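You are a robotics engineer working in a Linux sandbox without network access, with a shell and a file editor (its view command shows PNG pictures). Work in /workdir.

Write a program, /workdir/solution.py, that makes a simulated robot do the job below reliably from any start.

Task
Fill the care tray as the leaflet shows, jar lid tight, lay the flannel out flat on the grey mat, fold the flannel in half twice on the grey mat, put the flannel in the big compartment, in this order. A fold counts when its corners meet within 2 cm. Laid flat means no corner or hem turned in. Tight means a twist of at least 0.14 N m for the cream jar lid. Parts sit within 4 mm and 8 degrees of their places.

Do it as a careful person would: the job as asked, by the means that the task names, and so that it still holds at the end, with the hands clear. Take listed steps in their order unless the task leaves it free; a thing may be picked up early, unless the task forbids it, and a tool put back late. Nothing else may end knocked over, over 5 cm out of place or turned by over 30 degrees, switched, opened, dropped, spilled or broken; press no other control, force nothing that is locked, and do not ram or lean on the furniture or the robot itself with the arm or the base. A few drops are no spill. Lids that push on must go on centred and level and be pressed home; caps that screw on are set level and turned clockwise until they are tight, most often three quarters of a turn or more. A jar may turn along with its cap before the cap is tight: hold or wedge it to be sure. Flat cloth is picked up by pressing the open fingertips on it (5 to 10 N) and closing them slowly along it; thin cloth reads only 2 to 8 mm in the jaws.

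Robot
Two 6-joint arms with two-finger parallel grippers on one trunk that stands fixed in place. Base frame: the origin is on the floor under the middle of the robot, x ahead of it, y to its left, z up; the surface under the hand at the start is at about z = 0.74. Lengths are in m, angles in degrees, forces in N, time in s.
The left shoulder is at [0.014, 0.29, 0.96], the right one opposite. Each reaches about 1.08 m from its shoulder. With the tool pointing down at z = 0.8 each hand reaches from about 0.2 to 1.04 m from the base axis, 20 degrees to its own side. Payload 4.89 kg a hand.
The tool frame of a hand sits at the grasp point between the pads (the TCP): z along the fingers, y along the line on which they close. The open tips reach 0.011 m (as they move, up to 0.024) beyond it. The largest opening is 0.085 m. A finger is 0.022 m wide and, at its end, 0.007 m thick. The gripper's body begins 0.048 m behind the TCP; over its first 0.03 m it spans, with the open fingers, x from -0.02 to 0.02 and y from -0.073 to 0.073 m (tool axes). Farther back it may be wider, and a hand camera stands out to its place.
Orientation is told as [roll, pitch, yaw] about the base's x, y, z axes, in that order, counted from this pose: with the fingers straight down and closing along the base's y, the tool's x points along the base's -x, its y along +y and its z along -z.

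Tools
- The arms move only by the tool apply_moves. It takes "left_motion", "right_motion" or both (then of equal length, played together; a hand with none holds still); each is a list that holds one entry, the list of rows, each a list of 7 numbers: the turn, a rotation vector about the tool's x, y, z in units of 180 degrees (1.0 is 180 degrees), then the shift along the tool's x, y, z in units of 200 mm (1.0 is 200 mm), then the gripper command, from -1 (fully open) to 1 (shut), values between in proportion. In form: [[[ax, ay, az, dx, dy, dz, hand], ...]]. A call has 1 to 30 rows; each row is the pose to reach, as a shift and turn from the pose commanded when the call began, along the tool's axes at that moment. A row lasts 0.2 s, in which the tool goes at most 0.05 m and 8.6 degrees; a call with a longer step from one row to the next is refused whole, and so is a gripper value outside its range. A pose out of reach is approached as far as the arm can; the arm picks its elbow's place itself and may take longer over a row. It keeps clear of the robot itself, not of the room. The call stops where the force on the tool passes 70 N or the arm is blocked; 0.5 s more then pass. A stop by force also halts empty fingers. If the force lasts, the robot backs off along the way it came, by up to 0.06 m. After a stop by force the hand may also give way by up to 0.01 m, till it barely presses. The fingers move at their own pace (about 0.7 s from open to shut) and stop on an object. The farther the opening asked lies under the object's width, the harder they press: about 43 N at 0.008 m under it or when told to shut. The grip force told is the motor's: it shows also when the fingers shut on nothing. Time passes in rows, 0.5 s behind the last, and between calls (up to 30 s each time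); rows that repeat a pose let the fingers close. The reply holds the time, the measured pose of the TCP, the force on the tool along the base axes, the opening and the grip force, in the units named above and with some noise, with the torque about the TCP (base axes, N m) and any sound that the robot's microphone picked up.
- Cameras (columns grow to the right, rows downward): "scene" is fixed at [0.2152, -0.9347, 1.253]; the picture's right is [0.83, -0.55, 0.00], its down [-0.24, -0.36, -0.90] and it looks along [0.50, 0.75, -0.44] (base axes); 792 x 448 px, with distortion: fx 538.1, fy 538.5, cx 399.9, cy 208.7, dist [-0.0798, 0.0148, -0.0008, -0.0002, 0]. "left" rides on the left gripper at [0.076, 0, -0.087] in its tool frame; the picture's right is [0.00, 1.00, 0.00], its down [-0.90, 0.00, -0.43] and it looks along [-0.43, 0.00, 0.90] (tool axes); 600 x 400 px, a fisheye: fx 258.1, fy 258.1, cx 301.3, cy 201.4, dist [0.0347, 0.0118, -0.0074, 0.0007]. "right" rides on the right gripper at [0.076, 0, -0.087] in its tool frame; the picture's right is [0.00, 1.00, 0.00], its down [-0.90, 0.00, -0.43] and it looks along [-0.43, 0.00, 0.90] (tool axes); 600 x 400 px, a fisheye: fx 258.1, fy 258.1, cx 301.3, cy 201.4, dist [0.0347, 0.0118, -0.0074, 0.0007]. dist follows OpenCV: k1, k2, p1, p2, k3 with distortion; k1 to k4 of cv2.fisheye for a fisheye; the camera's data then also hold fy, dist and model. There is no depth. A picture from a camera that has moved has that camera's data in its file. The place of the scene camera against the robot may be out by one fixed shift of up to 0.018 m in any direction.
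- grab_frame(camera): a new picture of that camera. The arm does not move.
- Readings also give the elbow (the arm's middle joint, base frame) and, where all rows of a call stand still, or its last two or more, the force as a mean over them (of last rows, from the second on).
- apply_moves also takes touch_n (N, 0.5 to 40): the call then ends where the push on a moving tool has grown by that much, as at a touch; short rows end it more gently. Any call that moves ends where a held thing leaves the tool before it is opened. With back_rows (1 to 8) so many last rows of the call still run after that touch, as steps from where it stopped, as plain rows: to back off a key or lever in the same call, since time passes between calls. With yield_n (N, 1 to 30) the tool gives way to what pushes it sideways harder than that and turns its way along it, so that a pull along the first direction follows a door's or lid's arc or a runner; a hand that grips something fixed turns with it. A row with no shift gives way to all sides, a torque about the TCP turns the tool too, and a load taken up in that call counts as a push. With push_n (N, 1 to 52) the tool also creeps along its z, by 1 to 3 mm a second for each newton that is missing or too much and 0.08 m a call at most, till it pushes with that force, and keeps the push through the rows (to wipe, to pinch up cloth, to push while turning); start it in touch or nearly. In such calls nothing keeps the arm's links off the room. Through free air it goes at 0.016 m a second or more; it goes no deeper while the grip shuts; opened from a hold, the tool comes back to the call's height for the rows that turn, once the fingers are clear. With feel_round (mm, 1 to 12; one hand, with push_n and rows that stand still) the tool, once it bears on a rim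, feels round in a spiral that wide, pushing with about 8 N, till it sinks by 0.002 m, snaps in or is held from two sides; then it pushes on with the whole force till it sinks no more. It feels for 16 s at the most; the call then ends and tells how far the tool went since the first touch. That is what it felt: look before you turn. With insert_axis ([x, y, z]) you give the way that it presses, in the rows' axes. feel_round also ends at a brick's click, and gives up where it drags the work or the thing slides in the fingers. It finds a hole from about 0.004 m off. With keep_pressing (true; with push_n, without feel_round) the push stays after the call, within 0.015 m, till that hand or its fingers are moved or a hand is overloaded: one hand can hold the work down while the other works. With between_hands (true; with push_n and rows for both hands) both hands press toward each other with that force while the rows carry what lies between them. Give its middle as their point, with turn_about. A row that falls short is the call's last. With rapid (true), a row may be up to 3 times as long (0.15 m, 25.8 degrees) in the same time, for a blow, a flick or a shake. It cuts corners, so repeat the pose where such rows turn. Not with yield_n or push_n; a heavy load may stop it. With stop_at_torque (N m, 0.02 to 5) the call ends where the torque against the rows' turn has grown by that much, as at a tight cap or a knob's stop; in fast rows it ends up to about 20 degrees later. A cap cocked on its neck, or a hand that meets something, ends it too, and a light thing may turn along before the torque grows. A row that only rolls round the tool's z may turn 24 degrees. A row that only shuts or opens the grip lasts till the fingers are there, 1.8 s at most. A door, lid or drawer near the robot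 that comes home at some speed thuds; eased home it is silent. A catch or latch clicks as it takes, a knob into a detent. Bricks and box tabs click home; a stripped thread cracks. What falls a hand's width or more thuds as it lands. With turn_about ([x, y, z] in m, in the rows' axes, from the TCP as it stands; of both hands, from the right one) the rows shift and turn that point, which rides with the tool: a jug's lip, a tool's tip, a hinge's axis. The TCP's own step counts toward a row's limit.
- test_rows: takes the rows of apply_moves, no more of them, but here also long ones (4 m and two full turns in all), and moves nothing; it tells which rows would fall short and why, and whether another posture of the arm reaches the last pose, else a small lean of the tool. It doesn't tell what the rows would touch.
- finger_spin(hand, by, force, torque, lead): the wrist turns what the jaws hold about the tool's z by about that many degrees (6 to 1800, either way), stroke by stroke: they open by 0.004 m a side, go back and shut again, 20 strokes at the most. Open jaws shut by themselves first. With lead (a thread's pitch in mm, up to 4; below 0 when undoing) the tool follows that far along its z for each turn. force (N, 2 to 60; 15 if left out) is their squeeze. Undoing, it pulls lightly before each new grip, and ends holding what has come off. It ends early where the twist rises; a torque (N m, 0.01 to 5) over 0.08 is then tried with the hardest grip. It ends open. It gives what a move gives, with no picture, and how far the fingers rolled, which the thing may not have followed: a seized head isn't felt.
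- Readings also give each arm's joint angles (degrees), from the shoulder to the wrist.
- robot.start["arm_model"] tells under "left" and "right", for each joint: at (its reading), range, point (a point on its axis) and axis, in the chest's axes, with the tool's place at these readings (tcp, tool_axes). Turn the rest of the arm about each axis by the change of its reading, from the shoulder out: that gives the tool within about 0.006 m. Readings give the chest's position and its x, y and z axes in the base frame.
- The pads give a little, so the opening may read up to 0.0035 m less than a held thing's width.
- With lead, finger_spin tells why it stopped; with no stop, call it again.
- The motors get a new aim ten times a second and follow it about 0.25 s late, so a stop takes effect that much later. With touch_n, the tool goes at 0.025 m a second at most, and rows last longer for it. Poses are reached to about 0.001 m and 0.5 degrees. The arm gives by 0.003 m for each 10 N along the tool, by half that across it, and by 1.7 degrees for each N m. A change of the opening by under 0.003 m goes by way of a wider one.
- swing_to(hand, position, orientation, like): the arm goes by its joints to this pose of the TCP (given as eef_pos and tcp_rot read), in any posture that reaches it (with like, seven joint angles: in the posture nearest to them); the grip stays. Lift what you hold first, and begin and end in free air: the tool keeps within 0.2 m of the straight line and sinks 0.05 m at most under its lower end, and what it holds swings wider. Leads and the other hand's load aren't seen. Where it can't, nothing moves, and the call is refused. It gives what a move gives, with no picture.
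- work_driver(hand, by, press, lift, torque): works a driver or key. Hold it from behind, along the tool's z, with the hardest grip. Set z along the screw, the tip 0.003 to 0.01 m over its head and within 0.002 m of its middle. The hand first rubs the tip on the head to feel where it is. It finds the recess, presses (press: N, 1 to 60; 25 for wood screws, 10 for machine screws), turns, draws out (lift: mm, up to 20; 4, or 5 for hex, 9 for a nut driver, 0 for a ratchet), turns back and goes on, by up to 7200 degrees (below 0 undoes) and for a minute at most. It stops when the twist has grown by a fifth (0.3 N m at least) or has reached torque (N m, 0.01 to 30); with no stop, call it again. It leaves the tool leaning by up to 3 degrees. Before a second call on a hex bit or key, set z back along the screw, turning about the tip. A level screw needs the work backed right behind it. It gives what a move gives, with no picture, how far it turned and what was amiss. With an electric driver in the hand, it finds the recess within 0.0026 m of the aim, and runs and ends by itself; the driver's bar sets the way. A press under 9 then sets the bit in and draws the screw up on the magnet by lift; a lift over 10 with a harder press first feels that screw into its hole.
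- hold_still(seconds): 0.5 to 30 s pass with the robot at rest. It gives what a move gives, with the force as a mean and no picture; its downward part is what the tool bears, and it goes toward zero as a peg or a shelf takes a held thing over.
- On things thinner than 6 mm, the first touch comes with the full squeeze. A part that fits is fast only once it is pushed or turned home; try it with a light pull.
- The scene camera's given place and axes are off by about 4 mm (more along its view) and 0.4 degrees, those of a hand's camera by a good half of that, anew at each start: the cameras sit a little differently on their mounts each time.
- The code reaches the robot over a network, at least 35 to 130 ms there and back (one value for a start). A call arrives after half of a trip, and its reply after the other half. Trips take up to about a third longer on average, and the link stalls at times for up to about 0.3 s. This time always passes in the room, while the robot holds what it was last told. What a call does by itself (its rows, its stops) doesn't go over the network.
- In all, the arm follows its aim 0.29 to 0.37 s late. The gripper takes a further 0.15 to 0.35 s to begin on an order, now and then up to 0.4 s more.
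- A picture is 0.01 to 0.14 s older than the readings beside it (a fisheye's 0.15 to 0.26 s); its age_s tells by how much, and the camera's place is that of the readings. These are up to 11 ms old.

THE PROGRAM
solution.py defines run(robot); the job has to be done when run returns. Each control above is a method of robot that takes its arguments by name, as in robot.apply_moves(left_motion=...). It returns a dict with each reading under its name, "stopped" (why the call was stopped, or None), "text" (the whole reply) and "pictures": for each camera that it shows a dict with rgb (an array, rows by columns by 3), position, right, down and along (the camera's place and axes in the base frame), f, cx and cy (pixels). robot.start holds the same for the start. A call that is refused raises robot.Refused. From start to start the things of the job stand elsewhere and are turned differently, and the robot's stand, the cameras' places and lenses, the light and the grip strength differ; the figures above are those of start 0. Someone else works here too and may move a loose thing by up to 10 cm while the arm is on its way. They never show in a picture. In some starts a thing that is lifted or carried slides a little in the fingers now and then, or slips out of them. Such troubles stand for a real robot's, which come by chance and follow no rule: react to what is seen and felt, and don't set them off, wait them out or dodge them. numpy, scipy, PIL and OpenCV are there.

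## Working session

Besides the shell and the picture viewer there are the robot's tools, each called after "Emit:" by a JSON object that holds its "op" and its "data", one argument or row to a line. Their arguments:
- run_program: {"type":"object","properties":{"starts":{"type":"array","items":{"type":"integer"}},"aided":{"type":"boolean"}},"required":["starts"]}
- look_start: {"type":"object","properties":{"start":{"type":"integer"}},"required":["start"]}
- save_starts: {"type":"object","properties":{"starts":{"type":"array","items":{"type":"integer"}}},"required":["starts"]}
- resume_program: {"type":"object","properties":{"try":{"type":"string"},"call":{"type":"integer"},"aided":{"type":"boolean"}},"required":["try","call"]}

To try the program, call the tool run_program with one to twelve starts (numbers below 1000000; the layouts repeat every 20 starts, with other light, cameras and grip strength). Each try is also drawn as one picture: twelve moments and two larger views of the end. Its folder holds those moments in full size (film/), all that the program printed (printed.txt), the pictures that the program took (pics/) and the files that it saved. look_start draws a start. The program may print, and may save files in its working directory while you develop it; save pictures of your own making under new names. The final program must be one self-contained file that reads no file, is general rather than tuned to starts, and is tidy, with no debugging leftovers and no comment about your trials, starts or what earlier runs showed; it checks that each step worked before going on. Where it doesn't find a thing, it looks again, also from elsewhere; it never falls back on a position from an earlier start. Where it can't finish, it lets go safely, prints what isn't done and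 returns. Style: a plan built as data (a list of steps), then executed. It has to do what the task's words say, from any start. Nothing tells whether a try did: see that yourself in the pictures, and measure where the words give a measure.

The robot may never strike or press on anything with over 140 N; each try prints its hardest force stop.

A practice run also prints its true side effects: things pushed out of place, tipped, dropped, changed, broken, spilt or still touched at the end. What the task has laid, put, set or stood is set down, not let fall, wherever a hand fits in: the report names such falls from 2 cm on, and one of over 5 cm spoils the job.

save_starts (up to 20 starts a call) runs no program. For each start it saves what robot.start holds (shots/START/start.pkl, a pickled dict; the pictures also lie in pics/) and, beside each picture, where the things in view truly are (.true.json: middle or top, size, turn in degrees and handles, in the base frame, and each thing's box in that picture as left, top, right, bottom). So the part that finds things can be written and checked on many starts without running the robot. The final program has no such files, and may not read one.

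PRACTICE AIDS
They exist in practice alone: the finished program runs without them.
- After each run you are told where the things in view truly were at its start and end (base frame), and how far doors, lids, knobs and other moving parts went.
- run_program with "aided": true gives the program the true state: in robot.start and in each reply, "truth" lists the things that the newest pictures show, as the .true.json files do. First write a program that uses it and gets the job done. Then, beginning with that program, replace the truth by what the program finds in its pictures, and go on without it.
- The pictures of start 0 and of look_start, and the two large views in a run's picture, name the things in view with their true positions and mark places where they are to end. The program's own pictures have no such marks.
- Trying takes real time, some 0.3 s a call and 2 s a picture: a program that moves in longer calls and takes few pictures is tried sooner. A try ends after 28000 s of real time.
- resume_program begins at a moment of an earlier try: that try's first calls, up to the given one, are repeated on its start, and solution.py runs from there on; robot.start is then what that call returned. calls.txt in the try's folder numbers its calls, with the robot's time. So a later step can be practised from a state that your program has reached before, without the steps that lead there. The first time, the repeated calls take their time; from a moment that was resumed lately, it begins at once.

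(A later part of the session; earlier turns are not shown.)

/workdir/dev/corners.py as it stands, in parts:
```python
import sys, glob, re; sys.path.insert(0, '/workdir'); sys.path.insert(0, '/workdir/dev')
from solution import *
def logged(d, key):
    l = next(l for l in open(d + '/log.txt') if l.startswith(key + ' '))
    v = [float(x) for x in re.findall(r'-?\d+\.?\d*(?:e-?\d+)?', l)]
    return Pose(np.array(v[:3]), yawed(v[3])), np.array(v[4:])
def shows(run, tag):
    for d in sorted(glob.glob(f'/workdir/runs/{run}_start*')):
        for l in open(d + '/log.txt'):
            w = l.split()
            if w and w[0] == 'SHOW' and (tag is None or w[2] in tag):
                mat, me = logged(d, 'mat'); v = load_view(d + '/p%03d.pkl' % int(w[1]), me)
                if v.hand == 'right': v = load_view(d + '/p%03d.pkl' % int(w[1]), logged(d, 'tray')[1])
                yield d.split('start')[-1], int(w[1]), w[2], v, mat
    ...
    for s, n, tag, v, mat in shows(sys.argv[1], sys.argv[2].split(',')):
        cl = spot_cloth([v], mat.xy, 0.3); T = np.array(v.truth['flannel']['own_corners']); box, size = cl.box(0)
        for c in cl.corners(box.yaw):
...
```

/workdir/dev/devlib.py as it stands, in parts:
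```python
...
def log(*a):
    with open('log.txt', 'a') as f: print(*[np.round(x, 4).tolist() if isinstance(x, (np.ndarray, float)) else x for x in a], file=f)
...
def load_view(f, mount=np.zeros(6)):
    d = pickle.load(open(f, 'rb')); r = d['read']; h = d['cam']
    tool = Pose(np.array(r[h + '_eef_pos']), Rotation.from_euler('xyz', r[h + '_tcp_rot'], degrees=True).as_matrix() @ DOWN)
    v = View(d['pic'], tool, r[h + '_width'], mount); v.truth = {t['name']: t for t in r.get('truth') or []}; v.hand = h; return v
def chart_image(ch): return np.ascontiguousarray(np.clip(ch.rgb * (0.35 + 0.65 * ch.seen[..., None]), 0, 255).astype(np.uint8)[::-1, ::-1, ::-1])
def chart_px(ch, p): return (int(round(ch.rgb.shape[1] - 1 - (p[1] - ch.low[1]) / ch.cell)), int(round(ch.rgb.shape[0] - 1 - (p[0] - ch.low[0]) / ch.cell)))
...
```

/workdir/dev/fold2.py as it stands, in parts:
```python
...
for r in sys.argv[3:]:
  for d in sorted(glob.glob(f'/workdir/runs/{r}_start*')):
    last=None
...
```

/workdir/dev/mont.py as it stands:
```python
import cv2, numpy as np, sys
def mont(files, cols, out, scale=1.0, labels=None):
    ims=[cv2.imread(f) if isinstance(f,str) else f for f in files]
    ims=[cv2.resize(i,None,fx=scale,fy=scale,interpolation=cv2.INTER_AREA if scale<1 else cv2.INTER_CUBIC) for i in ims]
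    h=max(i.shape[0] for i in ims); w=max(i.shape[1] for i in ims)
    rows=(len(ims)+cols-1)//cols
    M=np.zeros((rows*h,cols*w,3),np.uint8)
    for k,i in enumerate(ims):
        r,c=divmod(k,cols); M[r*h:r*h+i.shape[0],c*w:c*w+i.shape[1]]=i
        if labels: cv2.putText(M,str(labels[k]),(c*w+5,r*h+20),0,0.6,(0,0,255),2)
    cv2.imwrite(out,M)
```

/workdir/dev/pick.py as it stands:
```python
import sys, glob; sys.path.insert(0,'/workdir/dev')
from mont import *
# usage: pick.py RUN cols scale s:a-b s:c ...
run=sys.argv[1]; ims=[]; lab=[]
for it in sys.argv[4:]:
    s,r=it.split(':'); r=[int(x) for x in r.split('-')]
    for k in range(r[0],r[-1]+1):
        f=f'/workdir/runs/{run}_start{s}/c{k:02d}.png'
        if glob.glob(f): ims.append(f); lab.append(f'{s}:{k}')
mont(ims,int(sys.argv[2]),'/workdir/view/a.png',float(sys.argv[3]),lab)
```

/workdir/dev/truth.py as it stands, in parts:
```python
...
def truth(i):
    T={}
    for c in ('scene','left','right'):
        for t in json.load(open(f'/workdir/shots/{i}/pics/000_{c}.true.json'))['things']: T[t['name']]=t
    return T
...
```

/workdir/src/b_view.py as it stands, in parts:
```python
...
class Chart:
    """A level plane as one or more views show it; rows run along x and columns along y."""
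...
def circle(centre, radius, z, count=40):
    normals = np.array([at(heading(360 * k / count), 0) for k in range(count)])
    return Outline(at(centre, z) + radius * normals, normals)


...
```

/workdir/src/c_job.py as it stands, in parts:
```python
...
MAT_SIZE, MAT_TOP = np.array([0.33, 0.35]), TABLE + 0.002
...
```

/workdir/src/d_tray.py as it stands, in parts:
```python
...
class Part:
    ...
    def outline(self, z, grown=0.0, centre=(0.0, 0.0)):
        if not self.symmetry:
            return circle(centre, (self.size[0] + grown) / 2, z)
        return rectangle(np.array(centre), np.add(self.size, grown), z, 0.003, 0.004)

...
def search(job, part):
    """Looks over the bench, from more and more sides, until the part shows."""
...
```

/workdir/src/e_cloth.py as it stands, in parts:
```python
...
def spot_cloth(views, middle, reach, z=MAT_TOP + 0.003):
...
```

View /workdir/view/a.png

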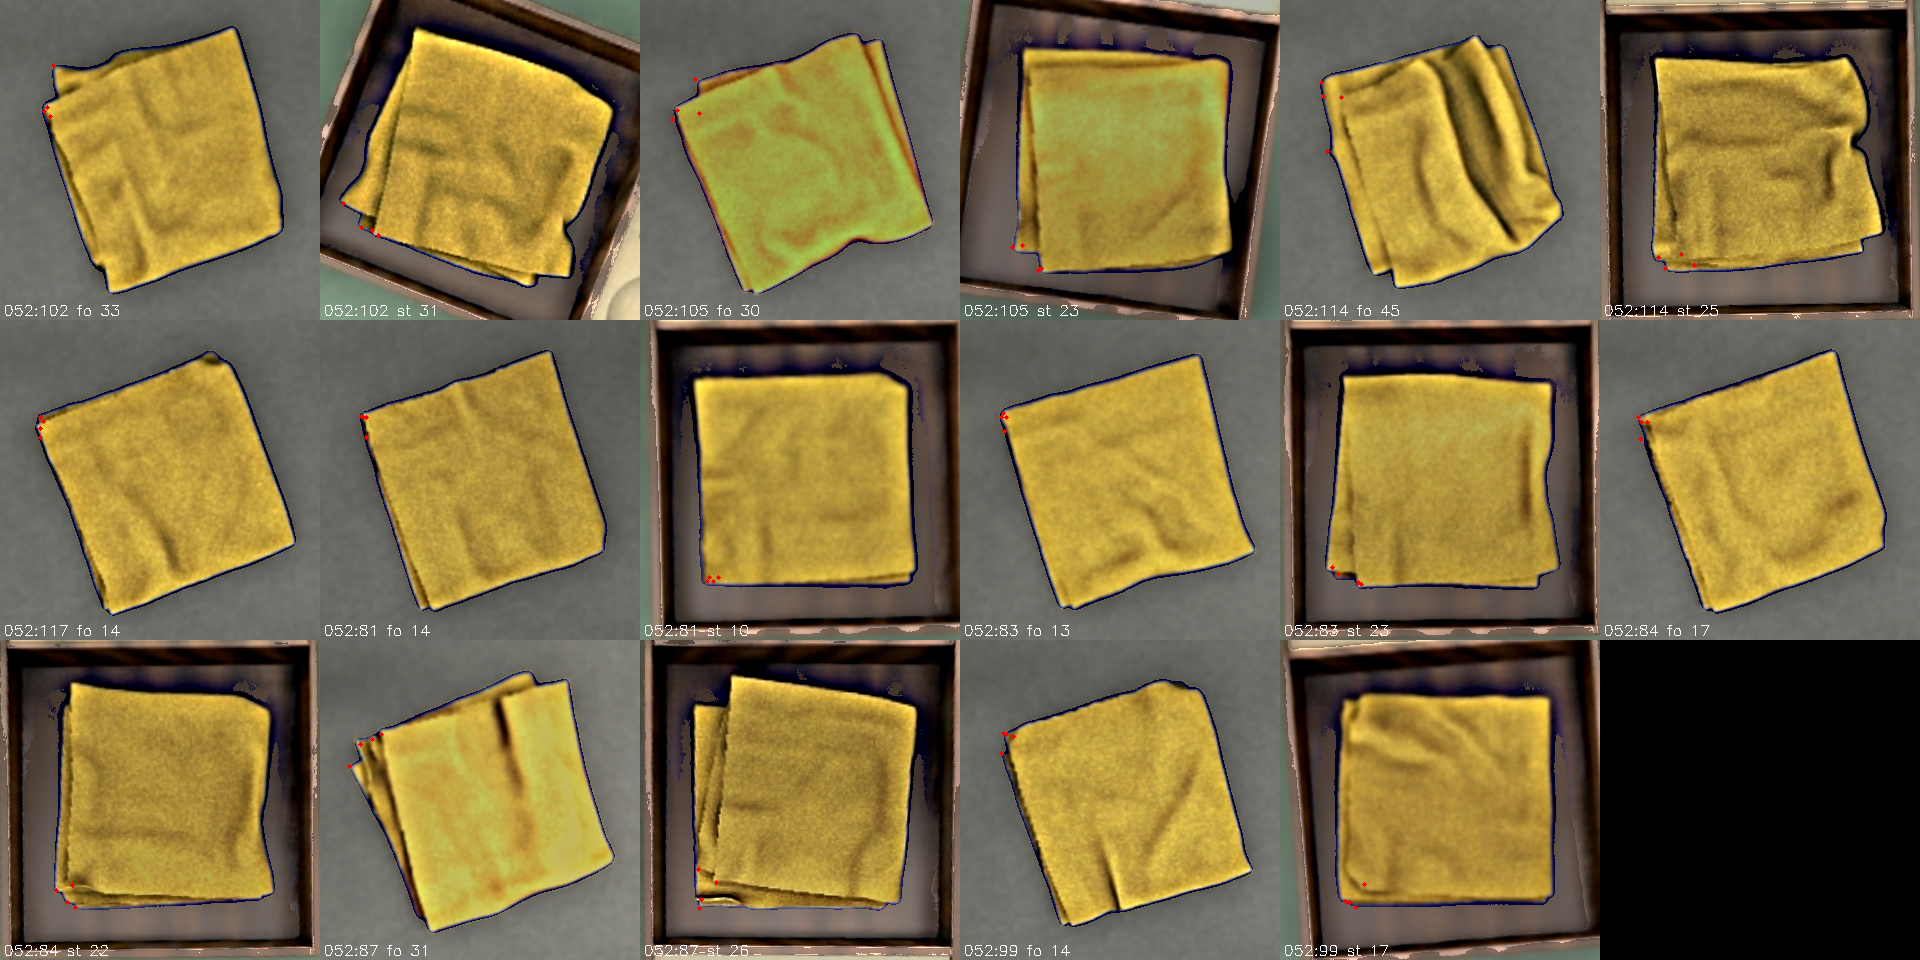

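```bash
cd /workdir && for s in 102 105 114 117 81 83 84 87 99; do echo -n "$s "; grep "push_n" runs/052_start$s/log.txt | tail -1 | cut -c1-200; done; ls runs/052_start83/film; grep -n "" runs/052_start83/calls.txt | tail -16 | cut -c1-150; python3 dev/pick.py 052 8 0.6 90:0-8 94:0-9
```

```text
102 #106 apply t=272 {'push_n': 8} r [0.6063, 0.0694, 0.7682] [8.0, -0.2, -74.0] F[-5.7, -1.8, 9.0] w0.0036
105 #121 apply t=313 {'push_n': 8} r [0.7107, 0.0166, 0.7685] [8.1, 0.2, -71.8] F[-3.1, -1.9, 8.4] w0.0038
114 #152 apply t=408 {'push_n': 8} r [0.6389, 0.1181, 0.7688] [7.6, 0.1, -72.6] F[-4.9, -0.9, 7.4] w0.0038
117 #149 apply t=370 {'push_n': 8} r [0.6054, 0.1643, 0.7684] [8.0, 0.2, -69.5] F[-3.6, -1.2, 6.1] w0.0080
81 #169 apply t=437 {'push_n': 8} r [0.6048, 0.0661, 0.7688] [8.2, -0.3, -71.9] F[-3.6, -0.5, 6.9] w0.0044
83 #175 apply t=448 {'push_n': 8} r [0.6571, -0.0316, 0.7681] [7.6, -0.1, -74.3] F[-5.1, -1.7, 7.4] w0.0067
84 #232 apply t=608 {'push_n': 8} r [0.653, 0.1144, 0.7683] [7.9, 0.1, -70.9] F[-3.3, 1.1, 6.3] w0.0036
87 #155 apply t=385 {'push_n': 8} r [0.7094, 0.0651, 0.7685] [8.1, 0.1, -68.3] F[-4.3, -1.4, 7.5] w0.0032
99 #200 apply t=496 {'push_n': 8} r [0.6059, 0.0678, 0.7683] [8.1, 0.0, -73.5] F[-3.9, -0.7, 5.6] w0.0032
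00_0s.png
01_24s.png
02_46s.png
03_74s.png
04_104s.png
05_132s.png
06_161s.png
07_204s.png
08_262s.png
09_330s.png
10_388s.png
11_464s.png
166:166 424.9 s apply_moves
167:167 428.7 s apply_moves
168:168 428.9 s grab_frame
169:169 432.8 s apply_moves
170:170 436.2 s apply_moves
171:171 436.3 s grab_frame
172:172 440.6 s apply_moves
173:173 442.1 s apply_moves
174:174 443.7 s apply_moves
175:175 447.9 s apply_moves
176:176 452.1 s apply_moves
177:177 457.9 s apply_moves
178:178 459.8 s apply_moves
179:179 461.4 s apply_moves
180:180 463.8 s apply_moves
181:181 463.9 s grab_frame
```

View /workdir/view/a.png

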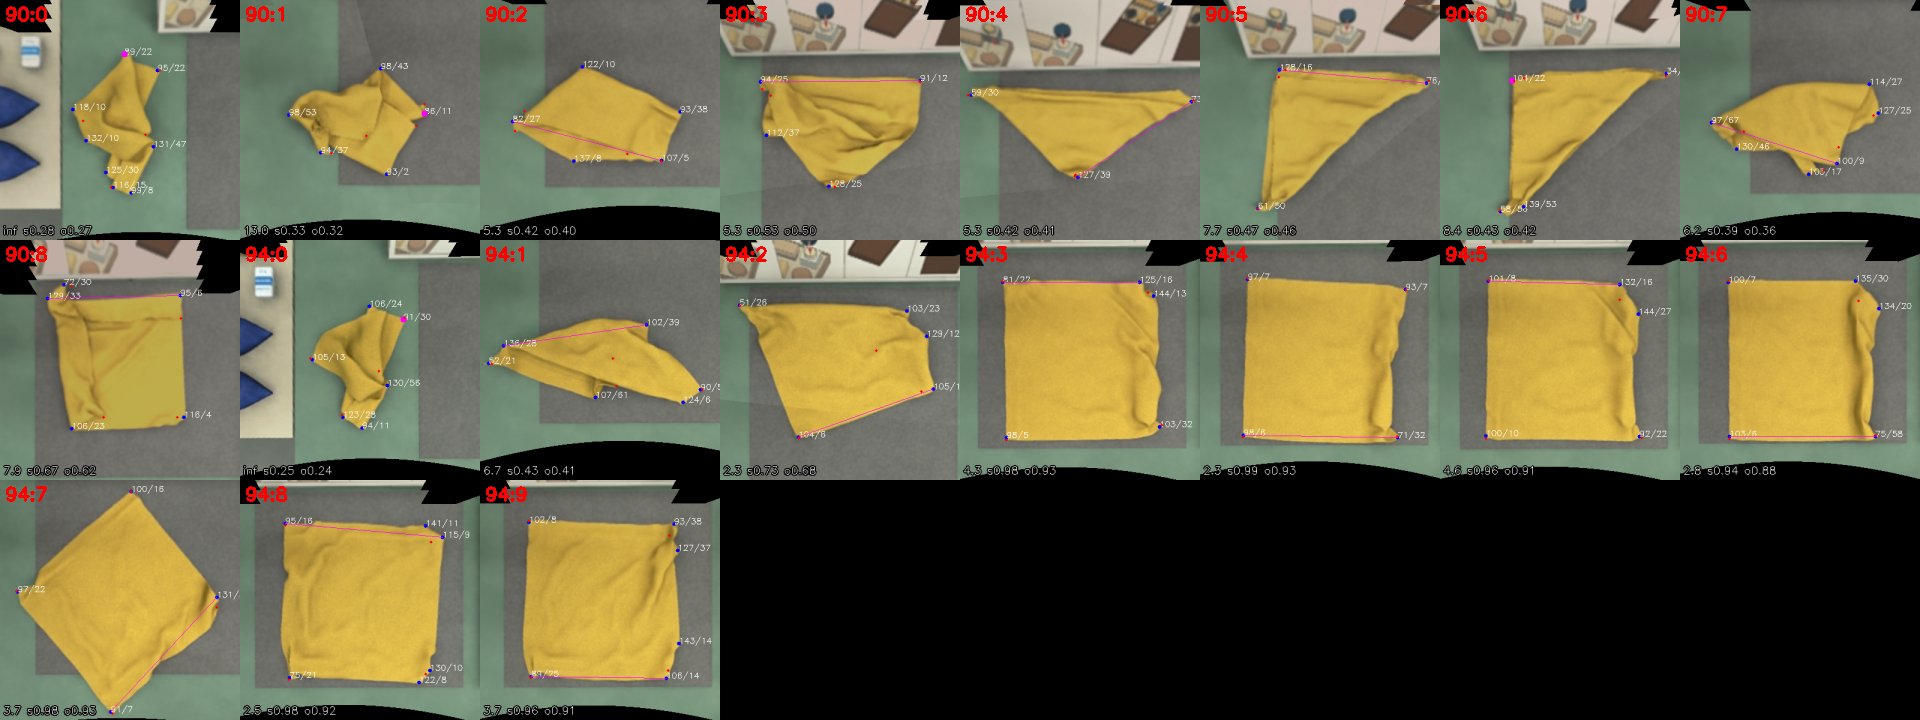

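```bash
cd /workdir && for s in 108 105 114 102 99; do echo $s; grep -E "flat\?|FLAT" runs/052_start$s/log.txt | tail -3 | cut -c1-250; done; cat > dev/flatview.py <<'EOF'
import sys, os; sys.path.insert(0,'/workdir/dev')
from corners import *
# usage: flatview.py TAGS cols RUN [starts]  enhanced views
tiles=[]; N=int(sys.argv[2]); S=1920//N
for d in sorted(glob.glob(f'/workdir/runs/{sys.argv[3]}_start*')):
    if len(sys.argv)>4 and d.split('start')[-1] not in sys.argv[4].split(','): continue
    for l in open(d+'/log.txt'):
        w=l.split()
        if w and w[0]=='SHOW' and any(w[2].startswith(t) for t in sys.argv[1].split(',')):
            f=d+'/p%03d.pkl'%int(w[1]); v=load_view(f,logged(d,'mat')[1])
            if v.hand=='right': v=load_view(f,logged(d,'tray')[1])
            T=np.array(v.truth['flannel']['own_corners']); m=np.array(v.truth['flannel']['centre'][:2]); R=0.165
            ch=Chart([v],m-R,m+R+0.002,0.745,2*R/S); im=chart_image(ch)[:S,:S].copy()
            g=im.astype(np.float32); y=(g[...,2]>g[...,0]*1.5).astype(np.float32)[...,None]; b=cv2.GaussianBlur(g*y,(0,0),12)/(cv2.GaussianBlur(y,(0,0),12)[...,None]+1e-3)
            g=np.clip(np.where(y>0,(g-b)*3+b*0.9,g),0,255).astype(np.uint8)
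            for k,t in enumerate(T): cv2.circle(g,chart_px(ch,t),2,(0,0,255),-1); cv2.putText(g,'%d'%(1e3*(t[2]-.743)),chart_px(ch,t),0,0.45,(255,255,0),1)
            cv2.putText(g,'%s %s'%(d[14:].replace('_start',':'),' '.join(w[2:w.index('FL')])),(3,S-5),0,0.5,(255,255,255),1); tiles.append(g)
while len(tiles)%N: tiles.append(tiles[0]*0)
cv2.imwrite('/workdir/view/a.png',np.vstack([np.hstack(tiles[k:k+N]) for k in range(0,len(tiles),N)]))
EOF
python3 dev/flatview.py FLAT,fold1 4 052 108,105,114,102,87
```

```text
108
flat? 1.0208 [0.2618, 0.2606] [0.0066, 0.0042, 0.0043, 0.0022] skew 0.0025 sides [0.2627, 0.2666, 0.2609, 0.2561]
flat? 1.028 [0.2622, 0.2631] [0.0051, 0.003, 0.0042, 0.0019] skew -0.0026 sides [0.2627, 0.2666, 0.261, 0.2591]
SHOW 155 FLAT s1.03 o0.97 FL [[0.745, 0.018, 0.744], [0.732, 0.268, 0.757], [0.481, 0.281, 0.745], [0.483, 0.019, 0.743]] open 0.97 top 0.757
105
flat? 1.0286 [0.2647, 0.2611] [0.009, 0.0027, 0.0041, 0.0023] skew -0.0035 sides [0.2603, 0.259, 0.2697, 0.2632]
flat? 1.0315 [0.2652, 0.2621] [0.0051, 0.0014, 0.0035, 0.0021] skew 0.0004 sides [0.26, 0.2595, 0.2688, 0.2646]
SHOW 85 FLAT s1.03 o0.98 FL [[0.63, 0.183, 0.744], [0.895, 0.178, 0.75], [0.889, -0.087, 0.754], [0.634, -0.08, 0.75]] open 0.98 top 0.755
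114
flat? 1.0263 [0.2621, 0.2621] [0.0022, 0.004, 0.0052, 0.0053] skew -0.013 sides [0.2655, 0.2648, 0.2576, 0.2596]
flat? 1.0228 [0.2603, 0.2621] [0.0014, 0.0036, 0.0043, 0.0045] skew 0.0023 sides [0.2619, 0.2619, 0.2593, 0.2621]
SHOW 103 FLAT s1.02 o0.96 FL [[0.837, 0.023, 0.743], [0.576, 0.015, 0.744], [0.582, 0.278, 0.744], [0.83, 0.277, 0.755]] open 0.96 top 0.755
102
flat? 1.0326 [0.265, 0.2617] [0.0, 0.0022, 0.0031, 0.002] skew 0.002 sides [0.2657, 0.261, 0.2635, 0.2609]
SHOW 71 FLAT s1.03 o0.98 FL [[0.531, -0.031, 0.743], [0.533, 0.235, 0.744], [0.793, 0.239, 0.749], [0.795, -0.026, 0.752]] open 0.98 top 0.754
99
flat? 1.0373 [0.2653, 0.2619] [0.003, 0.0096, 0.0013, 0.0029] skew -0.0007 sides [0.2674, 0.2621, 0.2632, 0.2614]
flat? 1.0378 [0.2645, 0.2626] [0.0034, 0.0064, 0.0001, 0.004] skew -0.0027 sides [0.2673, 0.2632, 0.2622, 0.2616]
SHOW 165 FLAT s1.04 o0.98 FL [[0.786, 0.232, 0.745], [0.533, 0.227, 0.743], [0.516, -0.027, 0.743], [0.782, -0.032, 0.745]] open 0.98 top 0.749
```

View /workdir/view/a.png

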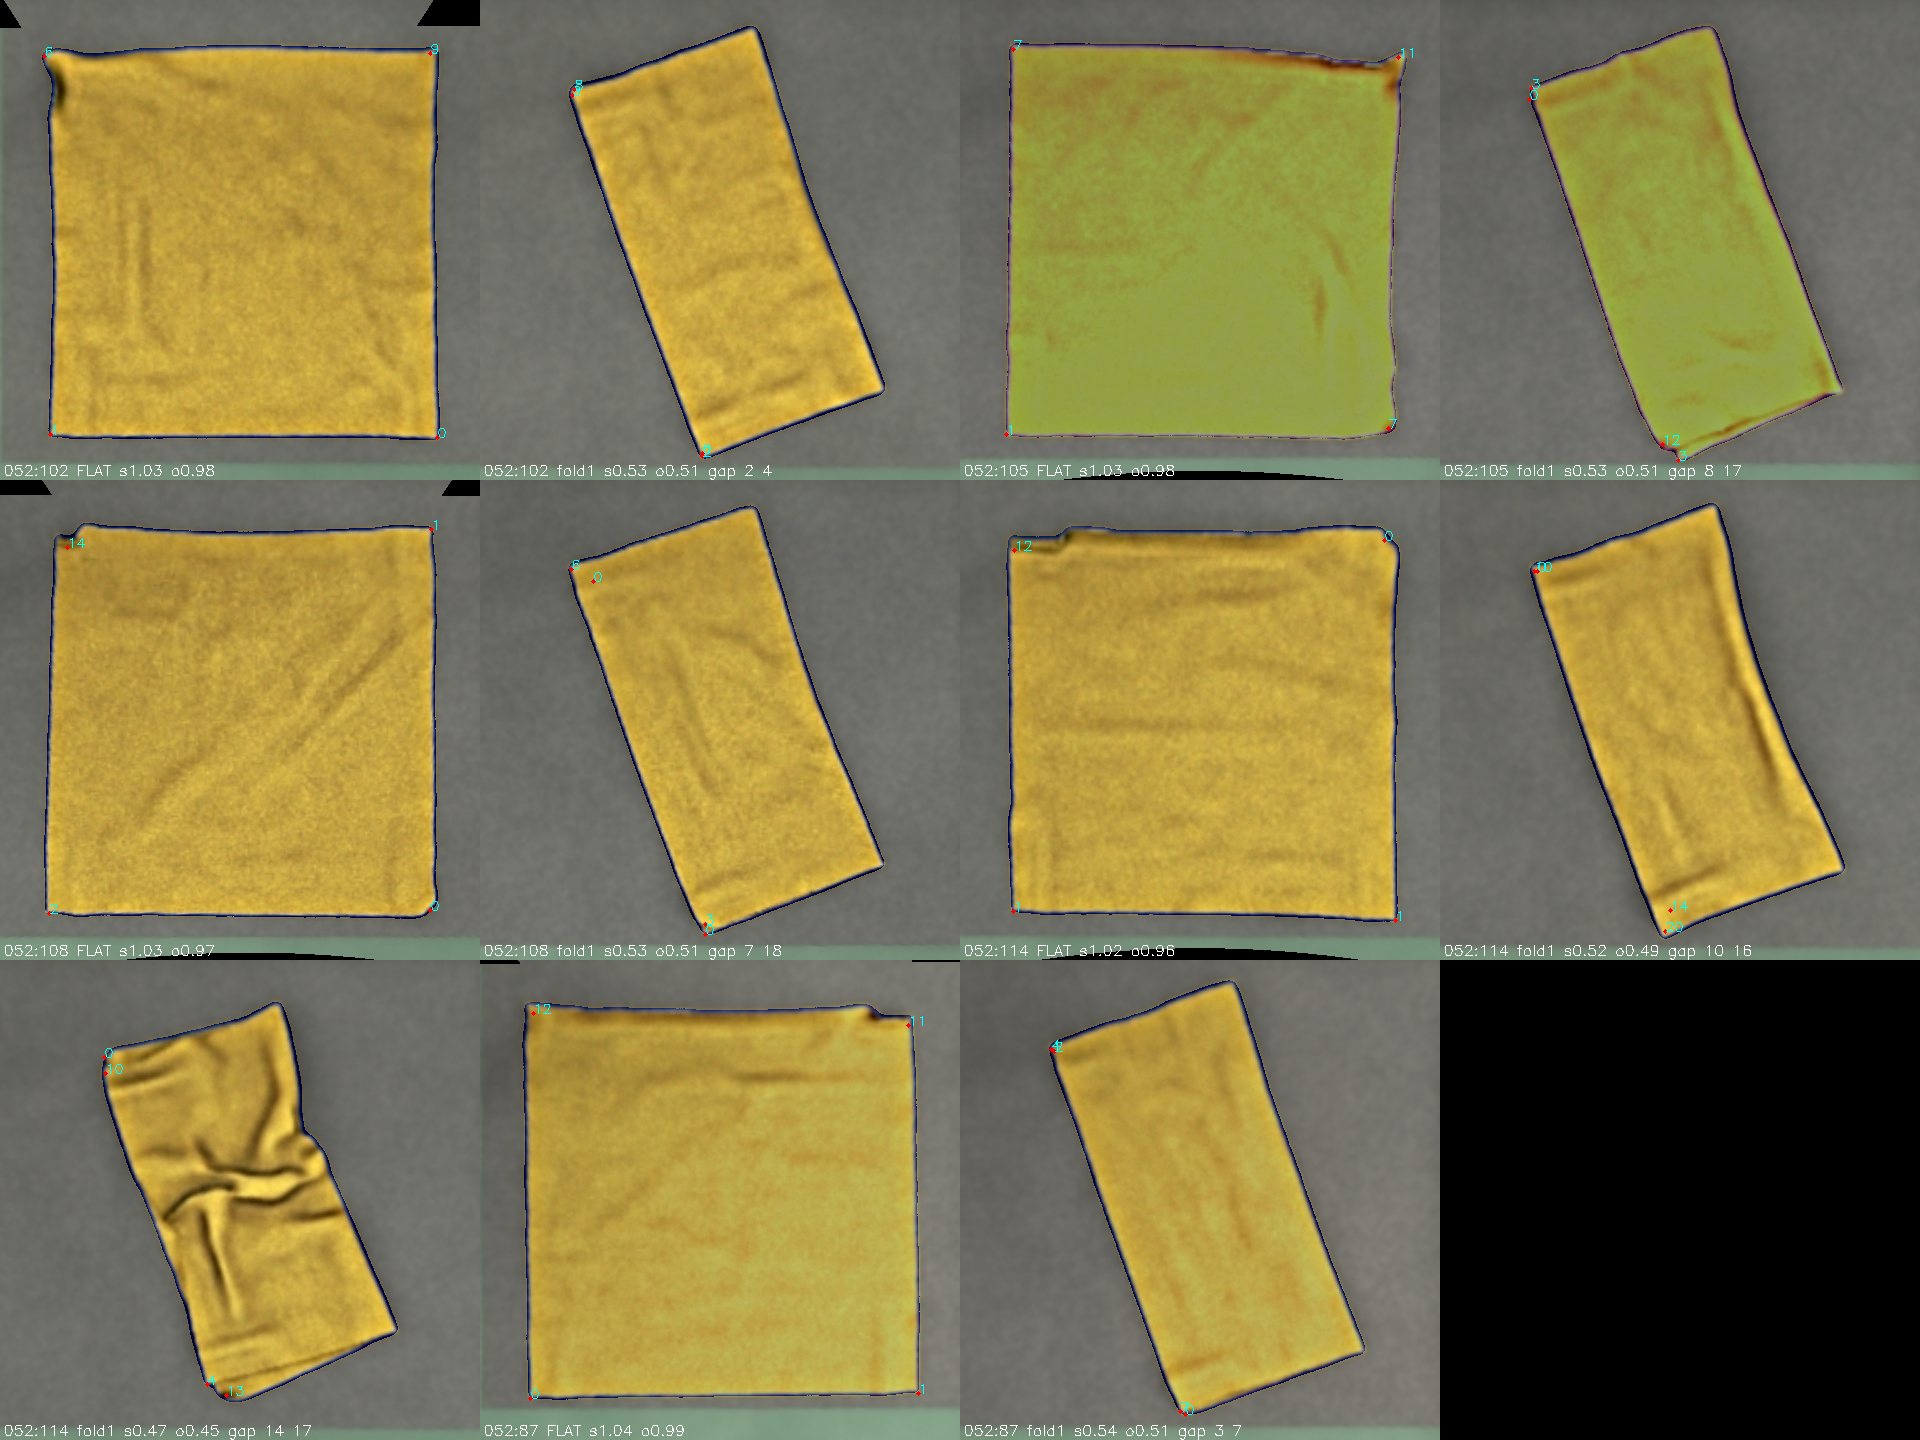

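```bash
cd /workdir && cat > dev/an6.py <<'EOF'
import sys, glob, re, numpy as np
def nums(s): return np.array([float(x) for x in re.findall(r'-?\d+\.?\d*(?:e-?\d+)?', s)])
def FL(l): return nums(l.split('FL [')[1].split('open')[0]).reshape(4,3)
for d in sorted(sum((glob.glob('/workdir/runs/%s_start*'%r) for r in sys.argv[1:]),[])):
    L=open(d+'/log.txt').read().split('\n')
    for i,l in enumerate(L):
        if l.startswith('SHOW') and ' stowed ' in l:
            js=[k for k in range(i) if 'push_n' in L[k] and ' r [' in L[k] and float(re.search(r' w([\d.]+)',L[k]).group(1))<0.011]
            if not js: continue
            j=js[-1]; ks=[k for k in range(j) if ' pic ' in L[k] and 'FL [' in L[k]]
            if not ks: continue
            T0=FL(L[ks[-1]]); T1=FL(l); m=re.search(r' r \[(.*?)\] \[(.*?)\] F\[(.*?)\] w([\d.]+)',L[j]); y0=nums(m.group(2))[2]
            e=[k for k in range(j,i) if ' r [' in L[k] and 'w0.00' in L[k]][-1]; y1=nums(re.search(r' r \[(.*?)\] \[(.*?)\]',L[e]).group(2))[2]
            def loc(T,y):
                u=np.array([np.cos(np.radians(y+90)),np.sin(np.radians(y+90)),0]); v=np.array([-u[1],u[0],0]); c=T-T.mean(0); return np.c_[c@u,c@v,c[:,2]]*1e3
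            A,B=loc(T0,y0),loc(T1,y1); o=np.argsort(A[:,2]+B[:,2]); g=lambda X:np.linalg.norm(X[:,None]-X[None],axis=-1).max()
            V=[x for x in L[:i] if x.startswith('VARIANT')]
            print(d[14:].replace('_start',':').ljust(8),'w %.1f'%(float(m.group(4))*1e3),'gap %3d->%3d'%(g(A),g(B)),'d_along',' '.join('%4.0f'%x for x in (B-A)[o,0]),' d_lat',' '.join('%4.0f'%x for x in (B-A)[o,1]),' z',' '.join('%3.0f'%x for x in B[o,2]-B[:,2].min()),V[-1][8:70] if V else '')
EOF
python3 dev/an6.py 031 032 033 034 038 039 040 041 042 043 046 047 052
```

```text
032:80   w 4.9 gap  20-> 28 d_along    2   16    1  -20  d_lat    4   -6   -5    6  z   0   3   9  19 
032:81   w 3.0 gap  11-> 16 d_along   10   -1    0   -9  d_lat    0    4   -6    1  z   0   2   6   8 
032:82   w 3.6 gap  12-> 26 d_along   15    7  -14   -9  d_lat   -3   -2    2    3  z   0   8   6   8 
032:82   w 3.4 gap  34-> 24 d_along   -0   20   -5  -15  d_lat    5   -0   -3   -2  z   0   0   5  16 
032:86   w 3.7 gap  17-> 18 d_along    5    8   -2  -11  d_lat    8   -2   -7    1  z   0   7  12  14 
032:86   w 4.7 gap  27-> 34 d_along    0   12   -4   -8  d_lat    5   -7   -1    3  z   0   2  15  18 
032:88   w 3.2 gap  12-> 20 d_along   10    1   -4   -7  d_lat   -5   -5    6    4  z   0   1   3   7 
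032:88   w 10.2 gap  23-> 27 d_along   10   -3    5  -13  d_lat   -2   -0    0    2  z   0  13  11  21 
032:93   w 3.9 gap  19-> 13 d_along   11   -9   -0   -2  d_lat   -1    2    3   -5  z   0   4   9   8 
032:94   w 3.8 gap  33-> 37 d_along   31   -1   -6  -24  d_lat   -6   -3   -3   11  z   0   2   6  19 
032:99   w 2.7 gap  19-> 44 d_along    7  -18    6    5  d_lat    4    9    1  -13  z   0   2   6   8 
033:65   w 3.8 gap  11-> 13 d_along    0    1    1   -2  d_lat    2    2   -3   -1  z   0   3   8   8 
034:106  w 6.0 gap  31->118 d_along    0   29  -46   17  d_lat   25  -39   51  -38  z   0   1   0  35 
034:117  w 6.4 gap  27-> 32 d_along   -3   10   -5   -1  d_lat    5   -2   -1   -2  z   0   8  14  16 
034:119  w 2.5 gap  17->192 d_along   19   60  -43  -35  d_lat -106  -33   72   67  z   0   2   6   8 
038:110  w 3.2 gap  16-> 22 d_along    4    3    6  -12  d_lat   -1   -2   -4    7  z   0   7  10  12 dict(s=0.021,d0=0.002,inner=0.022)
039:110  w 6.1 gap  50-> 41 d_along   -5   29  -10  -14  d_lat    4  -16    4    8  z   0   0   3   7 dict(inner=0.028)
040:110  w 3.8 gap  12-> 15 d_along    1    1    3   -4  d_lat    4    3   -6   -1  z   0   6   8  14 dict(inner=0.034,outer=-0.004)
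046:102  w 8.1 gap  15->104 d_along  -20   31  -48   36  d_lat   19  -35   42  -27  z   2   0   3  17 
046:117  w 3.9 gap  27-> 33 d_along    1   10    2  -13  d_lat   -3    4   -7    5  z   0   4  13  10 
046:87   w 3.3 gap  25-> 17 d_along    7   -2   -2   -3  d_lat   -2    1   -2    3  z   0   1   6   6 
047:105  w 3.5 gap  16-> 13 d_along    5   -2    2   -5  d_lat    1    5   -4   -1  z   0   1   5   9 
047:108  w 5.6 gap  23-> 25 d_along    1    3   -2   -2  d_lat    1    1   -2    0  z   1   0   2   5 
047:114  w 3.3 gap  42-> 33 d_along    5    5    5  -15  d_lat    3   -1   -4    3  z   0   1   6  11 
047:81   w 4.0 gap  31-> 27 d_along   -2    1    1    0  d_lat    3    9   -6   -5  z   0   0   6  15 
047:87   w 4.1 gap  23-> 26 d_along   -1    3   -2    1  d_lat   11   -2   -3   -5  z   0   8   8  11 
047:94   w 4.4 gap  22-> 29 d_along   13    2   -8   -7  d_lat   -6    2    1    4  z   0   1   1   9 
047:99   w 3.7 gap  26-> 22 d_along   -0   -3   -2    5  d_lat    2    1    1   -3  z   0   4   5   5 
052:102  w 3.6 gap  33-> 31 d_along    4   -3    7   -7  d_lat    0    1   -2    1  z   0   6   8  10 
052:105  w 3.8 gap  30-> 23 d_along   12   -2   -3   -8  d_lat   -0   -4    6   -1  z   0   1   7  11 
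052:114  w 3.8 gap  45-> 25 d_along   -2   15   -6   -7  d_lat    3   -6   -2    5  z   0   0   5  16 
052:117  w 8.0 gap  14->156 d_along   32  -30   35  -36  d_lat  -79   53   -6   32  z   0   4   0  10 
052:81   w 4.4 gap  14-> 10 d_along    6   -0   -2   -3  d_lat   -3    1   -1    3  z   0   5   6  10 
052:83   w 6.7 gap  13-> 23 d_along    0    4    5  -10  d_lat    2   -3   -6    6  z   0  11  12  11 
052:84   w 3.6 gap  17-> 22 d_along    3   -2    2   -3  d_lat    3    4   -5   -3  z   0   1   6  18 
052:87   w 3.2 gap  31-> 26 d_along   11    1  -11   -1  d_lat   -3   -8    7    3  z   0   5   7  14 
052:99   w 3.2 gap  14-> 17 d_along    7    0    1   -8  d_lat    0    3    0   -4  z   0   4   5   7 
```

```bash
cd /workdir && cat dev/corners.py | head -30; cat > dev/an7.py <<'EOF'
import sys, os; sys.path.insert(0,'/workdir/dev')
from corners import *
# usage: an7.py TAG RUNS  silhouette features against the true gap
out=[]
for r in sys.argv[2:]:
  for d in sorted(glob.glob(f'/workdir/runs/{r}_start*')):
    last=None
    for l in open(d+'/log.txt'):
        w=l.split()
        if w and w[0]=='SHOW':
            if w[2]==sys.argv[1] and last!=w[2]:
                f=d+'/p%03d.pkl'%int(w[1])
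                try: v=load_view(f,logged(d,'mat')[1])
                except Exception: continue
                if v.hand=='right': v=load_view(f,logged(d,'tray')[1])
                T=np.array(v.truth['flannel']['own_corners']); m=np.array(v.truth['flannel']['centre'][:2])
                D=np.sort(np.linalg.norm(T[:,None]-T[None],axis=-1)[np.triu_indices(4,1)]); D2=np.sort(np.linalg.norm((T[:,None]-T[None])[...,:2],axis=-1)[np.triu_indices(4,1)])
                k=1 if w[2]=='fold1' else -1
                c=spot_cloth([v],m,0.3,MAT_TOP+(0.003 if w[2]=='fold1' else 0.006 if w[2]=='fold2' else 0.011))
                if c is None or D[k]>0.06: continue
                box,size=c.box(20 if w[2]!='stowed' else 0); loc=(c.outline-box.xy)@box.R[:2,:2]; ext=np.ptp(loc,axis=0)
                rect=np.sort(cv2.minAreaRect(c.outline.astype(np.float32)*1000)[1])
                corners,flaws=c.flaws(box.yaw); sq=corners+flaws; sides=np.linalg.norm(sq-np.roll(sq,-1,0),axis=1)
                out.append((D[k],'%s gap %2d xy %2d share %.3f box %s ext %s rect %s sides %s flaws %s'%(d[14:].replace('_start',':').ljust(8),D[k]*1e3,D2[k]*1e3,c.share,np.round(size*1e3).astype(int),np.round(ext*1e3).astype(int),np.round(rect).astype(int),np.round(sides*1e3).astype(int),np.round(np.linalg.norm(flaws,axis=1)*1e3).astype(int))))
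            last=w[2]
for _,t in sorted(out): print(t)
EOF
python3 dev/an7.py fold1 046 047 052; echo; python3 dev/an7.py fold2 032 034 046 047 052
```

```text
import sys, glob, re; sys.path.insert(0, '/workdir'); sys.path.insert(0, '/workdir/dev')
from solution import *
def logged(d, key):
    l = next(l for l in open(d + '/log.txt') if l.startswith(key + ' '))
    v = [float(x) for x in re.findall(r'-?\d+\.?\d*(?:e-?\d+)?', l)]
    return Pose(np.array(v[:3]), yawed(v[3])), np.array(v[4:])
def shows(run, tag):
    for d in sorted(glob.glob(f'/workdir/runs/{run}_start*')):
        for l in open(d + '/log.txt'):
            w = l.split()
            if w and w[0] == 'SHOW' and (tag is None or w[2] in tag):
                mat, me = logged(d, 'mat'); v = load_view(d + '/p%03d.pkl' % int(w[1]), me)
                if v.hand == 'right': v = load_view(d + '/p%03d.pkl' % int(w[1]), logged(d, 'tray')[1])
                yield d.split('start')[-1], int(w[1]), w[2], v, mat
if __name__ == '__main__':
    tiles = []
    for s, n, tag, v, mat in shows(sys.argv[1], sys.argv[2].split(',')):
        cl = spot_cloth([v], mat.xy, 0.3); T = np.array(v.truth['flannel']['own_corners']); box, size = cl.box(0)
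        for c in cl.corners(box.yaw):
            t = T[np.linalg.norm(T[:, :2] - c, axis=1).argmin()]; m = c + 0.022 * unit(cl.middle - c)
            ch = Chart([v], m - 0.04, m + 0.04, MAT_TOP + 0.003, 0.0005); im = chart_image(ch)[:160, :160].copy(); cv2.circle(im, chart_px(ch, t), 2, (0, 0, 255), -1)
            cv2.putText(im, '%s:%d z%d' % (s, n, (t[2] - 0.743) * 1e3), (2, 12), 0, 0.45, (255, 255, 255), 1); tiles.append(im)
    while len(tiles) % 12: tiles.append(tiles[0] * 0)
    cv2.imwrite('/workdir/view/a.png', np.vstack([np.hstack(tiles[k:k + 12]) for k in range(0, len(tiles), 12)]))
052:102  gap  4 xy  4 share 0.527 box [265 132] ext [269 137] rect [137 269] sides [132 266 133 265] flaws [2 3 3 2]
047:105  gap  5 xy  4 share 0.528 box [266 132] ext [270 136] rect [136 270] sides [132 267 133 266] flaws [1 1 3 1]
046:102  gap  6 xy  5 share 0.525 box [265 132] ext [269 137] rect [137 269] sides [131 268 132 262] flaws [3 3 7 2]
046:87   gap  7 xy  7 share 0.529 box [266 133] ext [269 137] rect [136 269] sides [134 267 132 265] flaws [0 5 4 2]
047:94   gap  7 xy  5 share 0.528 box [266 132] ext [273 137] rect [137 273] sides [132 268 133 264] flaws [3 6 3 2]
052:81   gap  7 xy  7 share 0.535 box [269 133] ext [274 136] rect [136 274] sides [134 271 132 268] flaws [0 5 2 1]
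052:87   gap  7 xy  3 share 0.533 box [270 132] ext [272 136] rect [136 272] sides [132 270 131 270] flaws [0 5 3 2]
052:117  gap  8 xy  6 share 0.527 box [266 132] ext [271 136] rect [135 271] sides [132 269 132 265] flaws [0 2 5 5]
047:99   gap  8 xy  7 share 0.521 box [265 132] ext [269 137] rect [137 269] sides [129 266 134 264] flaws [6 5 6 1]
047:84   gap  8 xy  6 share 0.533 box [269 133] ext [274 137] rect [137 274] sides [132 271 133 266] flaws [2 6 2 2]
052:83   gap  9 xy  3 share 0.528 box [266 133] ext [268 138] rect [137 268] sides [134 266 131 266] flaws [2 5 5 4]
052:99   gap 10 xy 10 share 0.525 box [267 132] ext [270 137] rect [136 270] sides [130 267 134 266] flaws [ 3  3 10  7]
052:84   gap 10 xy  2 share 0.537 box [269 134] ext [271 136] rect [136 271] sides [135 268 133 269] flaws [2 5 4 2]
046:117  gap 10 xy  9 share 0.522 box [267 130] ext [272 136] rect [136 272] sides [133 272 129 263] flaws [3 5 4 3]
047:108  gap 11 xy 10 share 0.515 box [265 130] ext [270 136] rect [136 270] sides [126 269 133 262] flaws [6 4 4 1]
047:87   gap 16 xy 14 share 0.529 box [269 132] ext [273 142] rect [140 273] sides [130 271 133 266] flaws [ 2  5 10  8]
052:114  gap 16 xy 15 share 0.516 box [265 128] ext [269 138] rect [138 269] sides [129 266 128 264] flaws [4 4 5 7]
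052:114  gap 17 xy 15 share 0.465 box [246 126] ext [255 139] rect [135 255] sides [128 257 124 234] flaws [ 1  7 11  9]
052:105  gap 17 xy 15 share 0.530 box [270 132] ext [276 136] rect [136 276] sides [136 274 127 267] flaws [ 2 17  2  6]
052:108  gap 18 xy 16 share 0.526 box [266 132] ext [270 137] rect [137 270] sides [133 269 131 263] flaws [3 6 3 2]
047:90   gap 23 xy 22 share 0.527 box [271 130] ext [276 136] rect [136 276] sides [131 273 128 268] flaws [2 7 3 4]
047:83   gap 23 xy 23 share 0.550 box [269 137] ext [271 145] rect [144 271] sides [129 268 146 270] flaws [5 4 4 2]
047:114  gap 24 xy 24 share 0.545 box [270 135] ext [275 145] rect [144 275] sides [126 275 143 267] flaws [ 4  4 10  3]
047:81   gap 28 xy 27 share 0.543 box [269 135] ext [280 145] rect [144 281] sides [139 281 132 261] flaws [ 5 19  6  4]

032:81   gap 11 xy 11 share 0.266 box [133 133] ext [137 136] rect [136 137] sides [132 131 134 135] flaws [2 4 2 2]
032:82   gap 12 xy 10 share 0.270 box [136 133] ext [139 136] rect [136 139] sides [132 133 134 138] flaws [3 3 2 2]
032:88   gap 12 xy 12 share 0.268 box [137 133] ext [142 135] rect [135 142] sides [133 142 132 132] flaws [8 8 9 1]
052:83   gap 13 xy 12 share 0.269 box [135 133] ext [139 136] rect [136 139] sides [130 135 136 135] flaws [4 3 3 1]
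052:99   gap 14 xy 13 share 0.268 box [136 134] ext [139 138] rect [138 139] sides [128 134 140 138] flaws [ 3  2  7 13]
052:117  gap 14 xy 13 share 0.273 box [137 134] ext [140 136] rect [136 140] sides [133 137 134 136] flaws [4 3 2 9]
052:81   gap 14 xy 14 share 0.268 box [136 132] ext [139 134] rect [135 138] sides [133 136 131 136] flaws [7 4 3 1]
034:119  gap 17 xy 16 share 0.264 box [133 133] ext [138 136] rect [136 137] sides [132 132 135 134] flaws [9 3 8 2]
032:86   gap 17 xy 13 share 0.271 box [138 131] ext [141 136] rect [136 141] sides [128 135 134 141] flaws [6 3 3 5]
052:84   gap 17 xy 14 share 0.270 box [137 133] ext [139 138] rect [138 139] sides [131 139 136 135] flaws [9 5 3 0]
047:105  gap 18 xy 15 share 0.272 box [135 134] ext [139 139] rect [138 139] sides [132 135 137 134] flaws [0 4 2 4]
032:99   gap 19 xy 18 share 0.266 box [135 131] ext [140 138] rect [138 140] sides [125 139 138 132] flaws [3 2 6 1]
032:93   gap 19 xy 18 share 0.266 box [135 131] ext [140 136] rect [136 140] sides [130 138 133 132] flaws [ 4 10  3  2]
046:102  gap 20 xy 17 share 0.267 box [135 132] ext [139 134] rect [134 139] sides [132 138 133 133] flaws [1 4 5 1]
032:80   gap 20 xy 14 share 0.269 box [135 134] ext [140 141] rect [140 141] sides [131 140 139 130] flaws [10  6 12  2]
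032:83   gap 21 xy 16 share 0.265 box [132 133] ext [139 140] rect [139 140] sides [128 136 139 129] flaws [4 4 6 1]
047:94   gap 22 xy 22 share 0.270 box [138 132] ext [147 138] rect [138 147] sides [129 152 138 123] flaws [ 1  4 10  3]
047:87   gap 23 xy 22 share 0.276 box [133 140] ext [138 143] rect [138 142] sides [139 136 141 130] flaws [3 8 5 2]
032:88   gap 23 xy 14 share 0.268 box [135 133] ext [137 135] rect [135 137] sides [132 135 134 135] flaws [4 4 4 2]
047:108  gap 23 xy 22 share 0.285 box [141 135] ext [151 137] rect [137 151] sides [135 151 136 134] flaws [3 8 6 8]
046:87   gap 25 xy 25 share 0.279 box [139 137] ext [142 143] rect [142 143] sides [130 136 143 142] flaws [ 2 11 11 11]
047:99   gap 26 xy 25 share 0.281 box [137 137] ext [144 142] rect [142 144] sides [132 143 143 133] flaws [ 4  5 13  3]
046:117  gap 26 xy 25 share 0.268 box [135 134] ext [139 140] rect [139 140] sides [129 135 139 136] flaws [8 1 8 6]
032:86   gap 27 xy 26 share 0.274 box [140 135] ext [148 137] rect [137 148] sides [135 153 136 124] flaws [ 2 12 17  3]
034:117  gap 27 xy 21 share 0.268 box [134 133] ext [139 138] rect [138 138] sides [129 132 137 137] flaws [3 3 5 2]
052:105  gap 30 xy 30 share 0.275 box [135 138] ext [144 144] rect [143 144] sides [130 142 146 128] flaws [ 3  2 14  6]
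052:87   gap 31 xy 29 share 0.279 box [137 137] ext [140 152] rect [140 152] sides [125 136 151 140] flaws [ 4  4 10 15]
034:106  gap 31 xy 29 share 0.281 box [137 140] ext [142 149] rect [141 148] sides [130 139 151 136] flaws [ 4  4 11 15]
047:81   gap 31 xy 28 share 0.275 box [134 135] ext [141 145] rect [139 145] sides [131 133 142 136] flaws [ 2  3  4 11]
052:102  gap 33 xy 33 share 0.283 box [143 134] ext [153 138] rect [137 153] sides [130 152 139 137] flaws [ 6  7 16  4]
032:94   gap 33 xy 33 share 0.259 box [133 130] ext [137 133] rect [133 137] sides [129 131 131 136] flaws [6 4 4 1]
032:82   gap 34 xy 34 share 0.270 box [135 138] ext [142 146] rect [141 146] sides [129 135 146 137] flaws [17 10  3 19]
047:114  gap 41 xy 41 share 0.284 box [136 140] ext [144 144] rect [143 144] sides [138 146 143 129] flaws [3 7 8 2]
052:114  gap 45 xy 45 share 0.269 box [143 129] ext [150 133] rect [132 150] sides [132 150 126 138] flaws [11 15  7 10]
```

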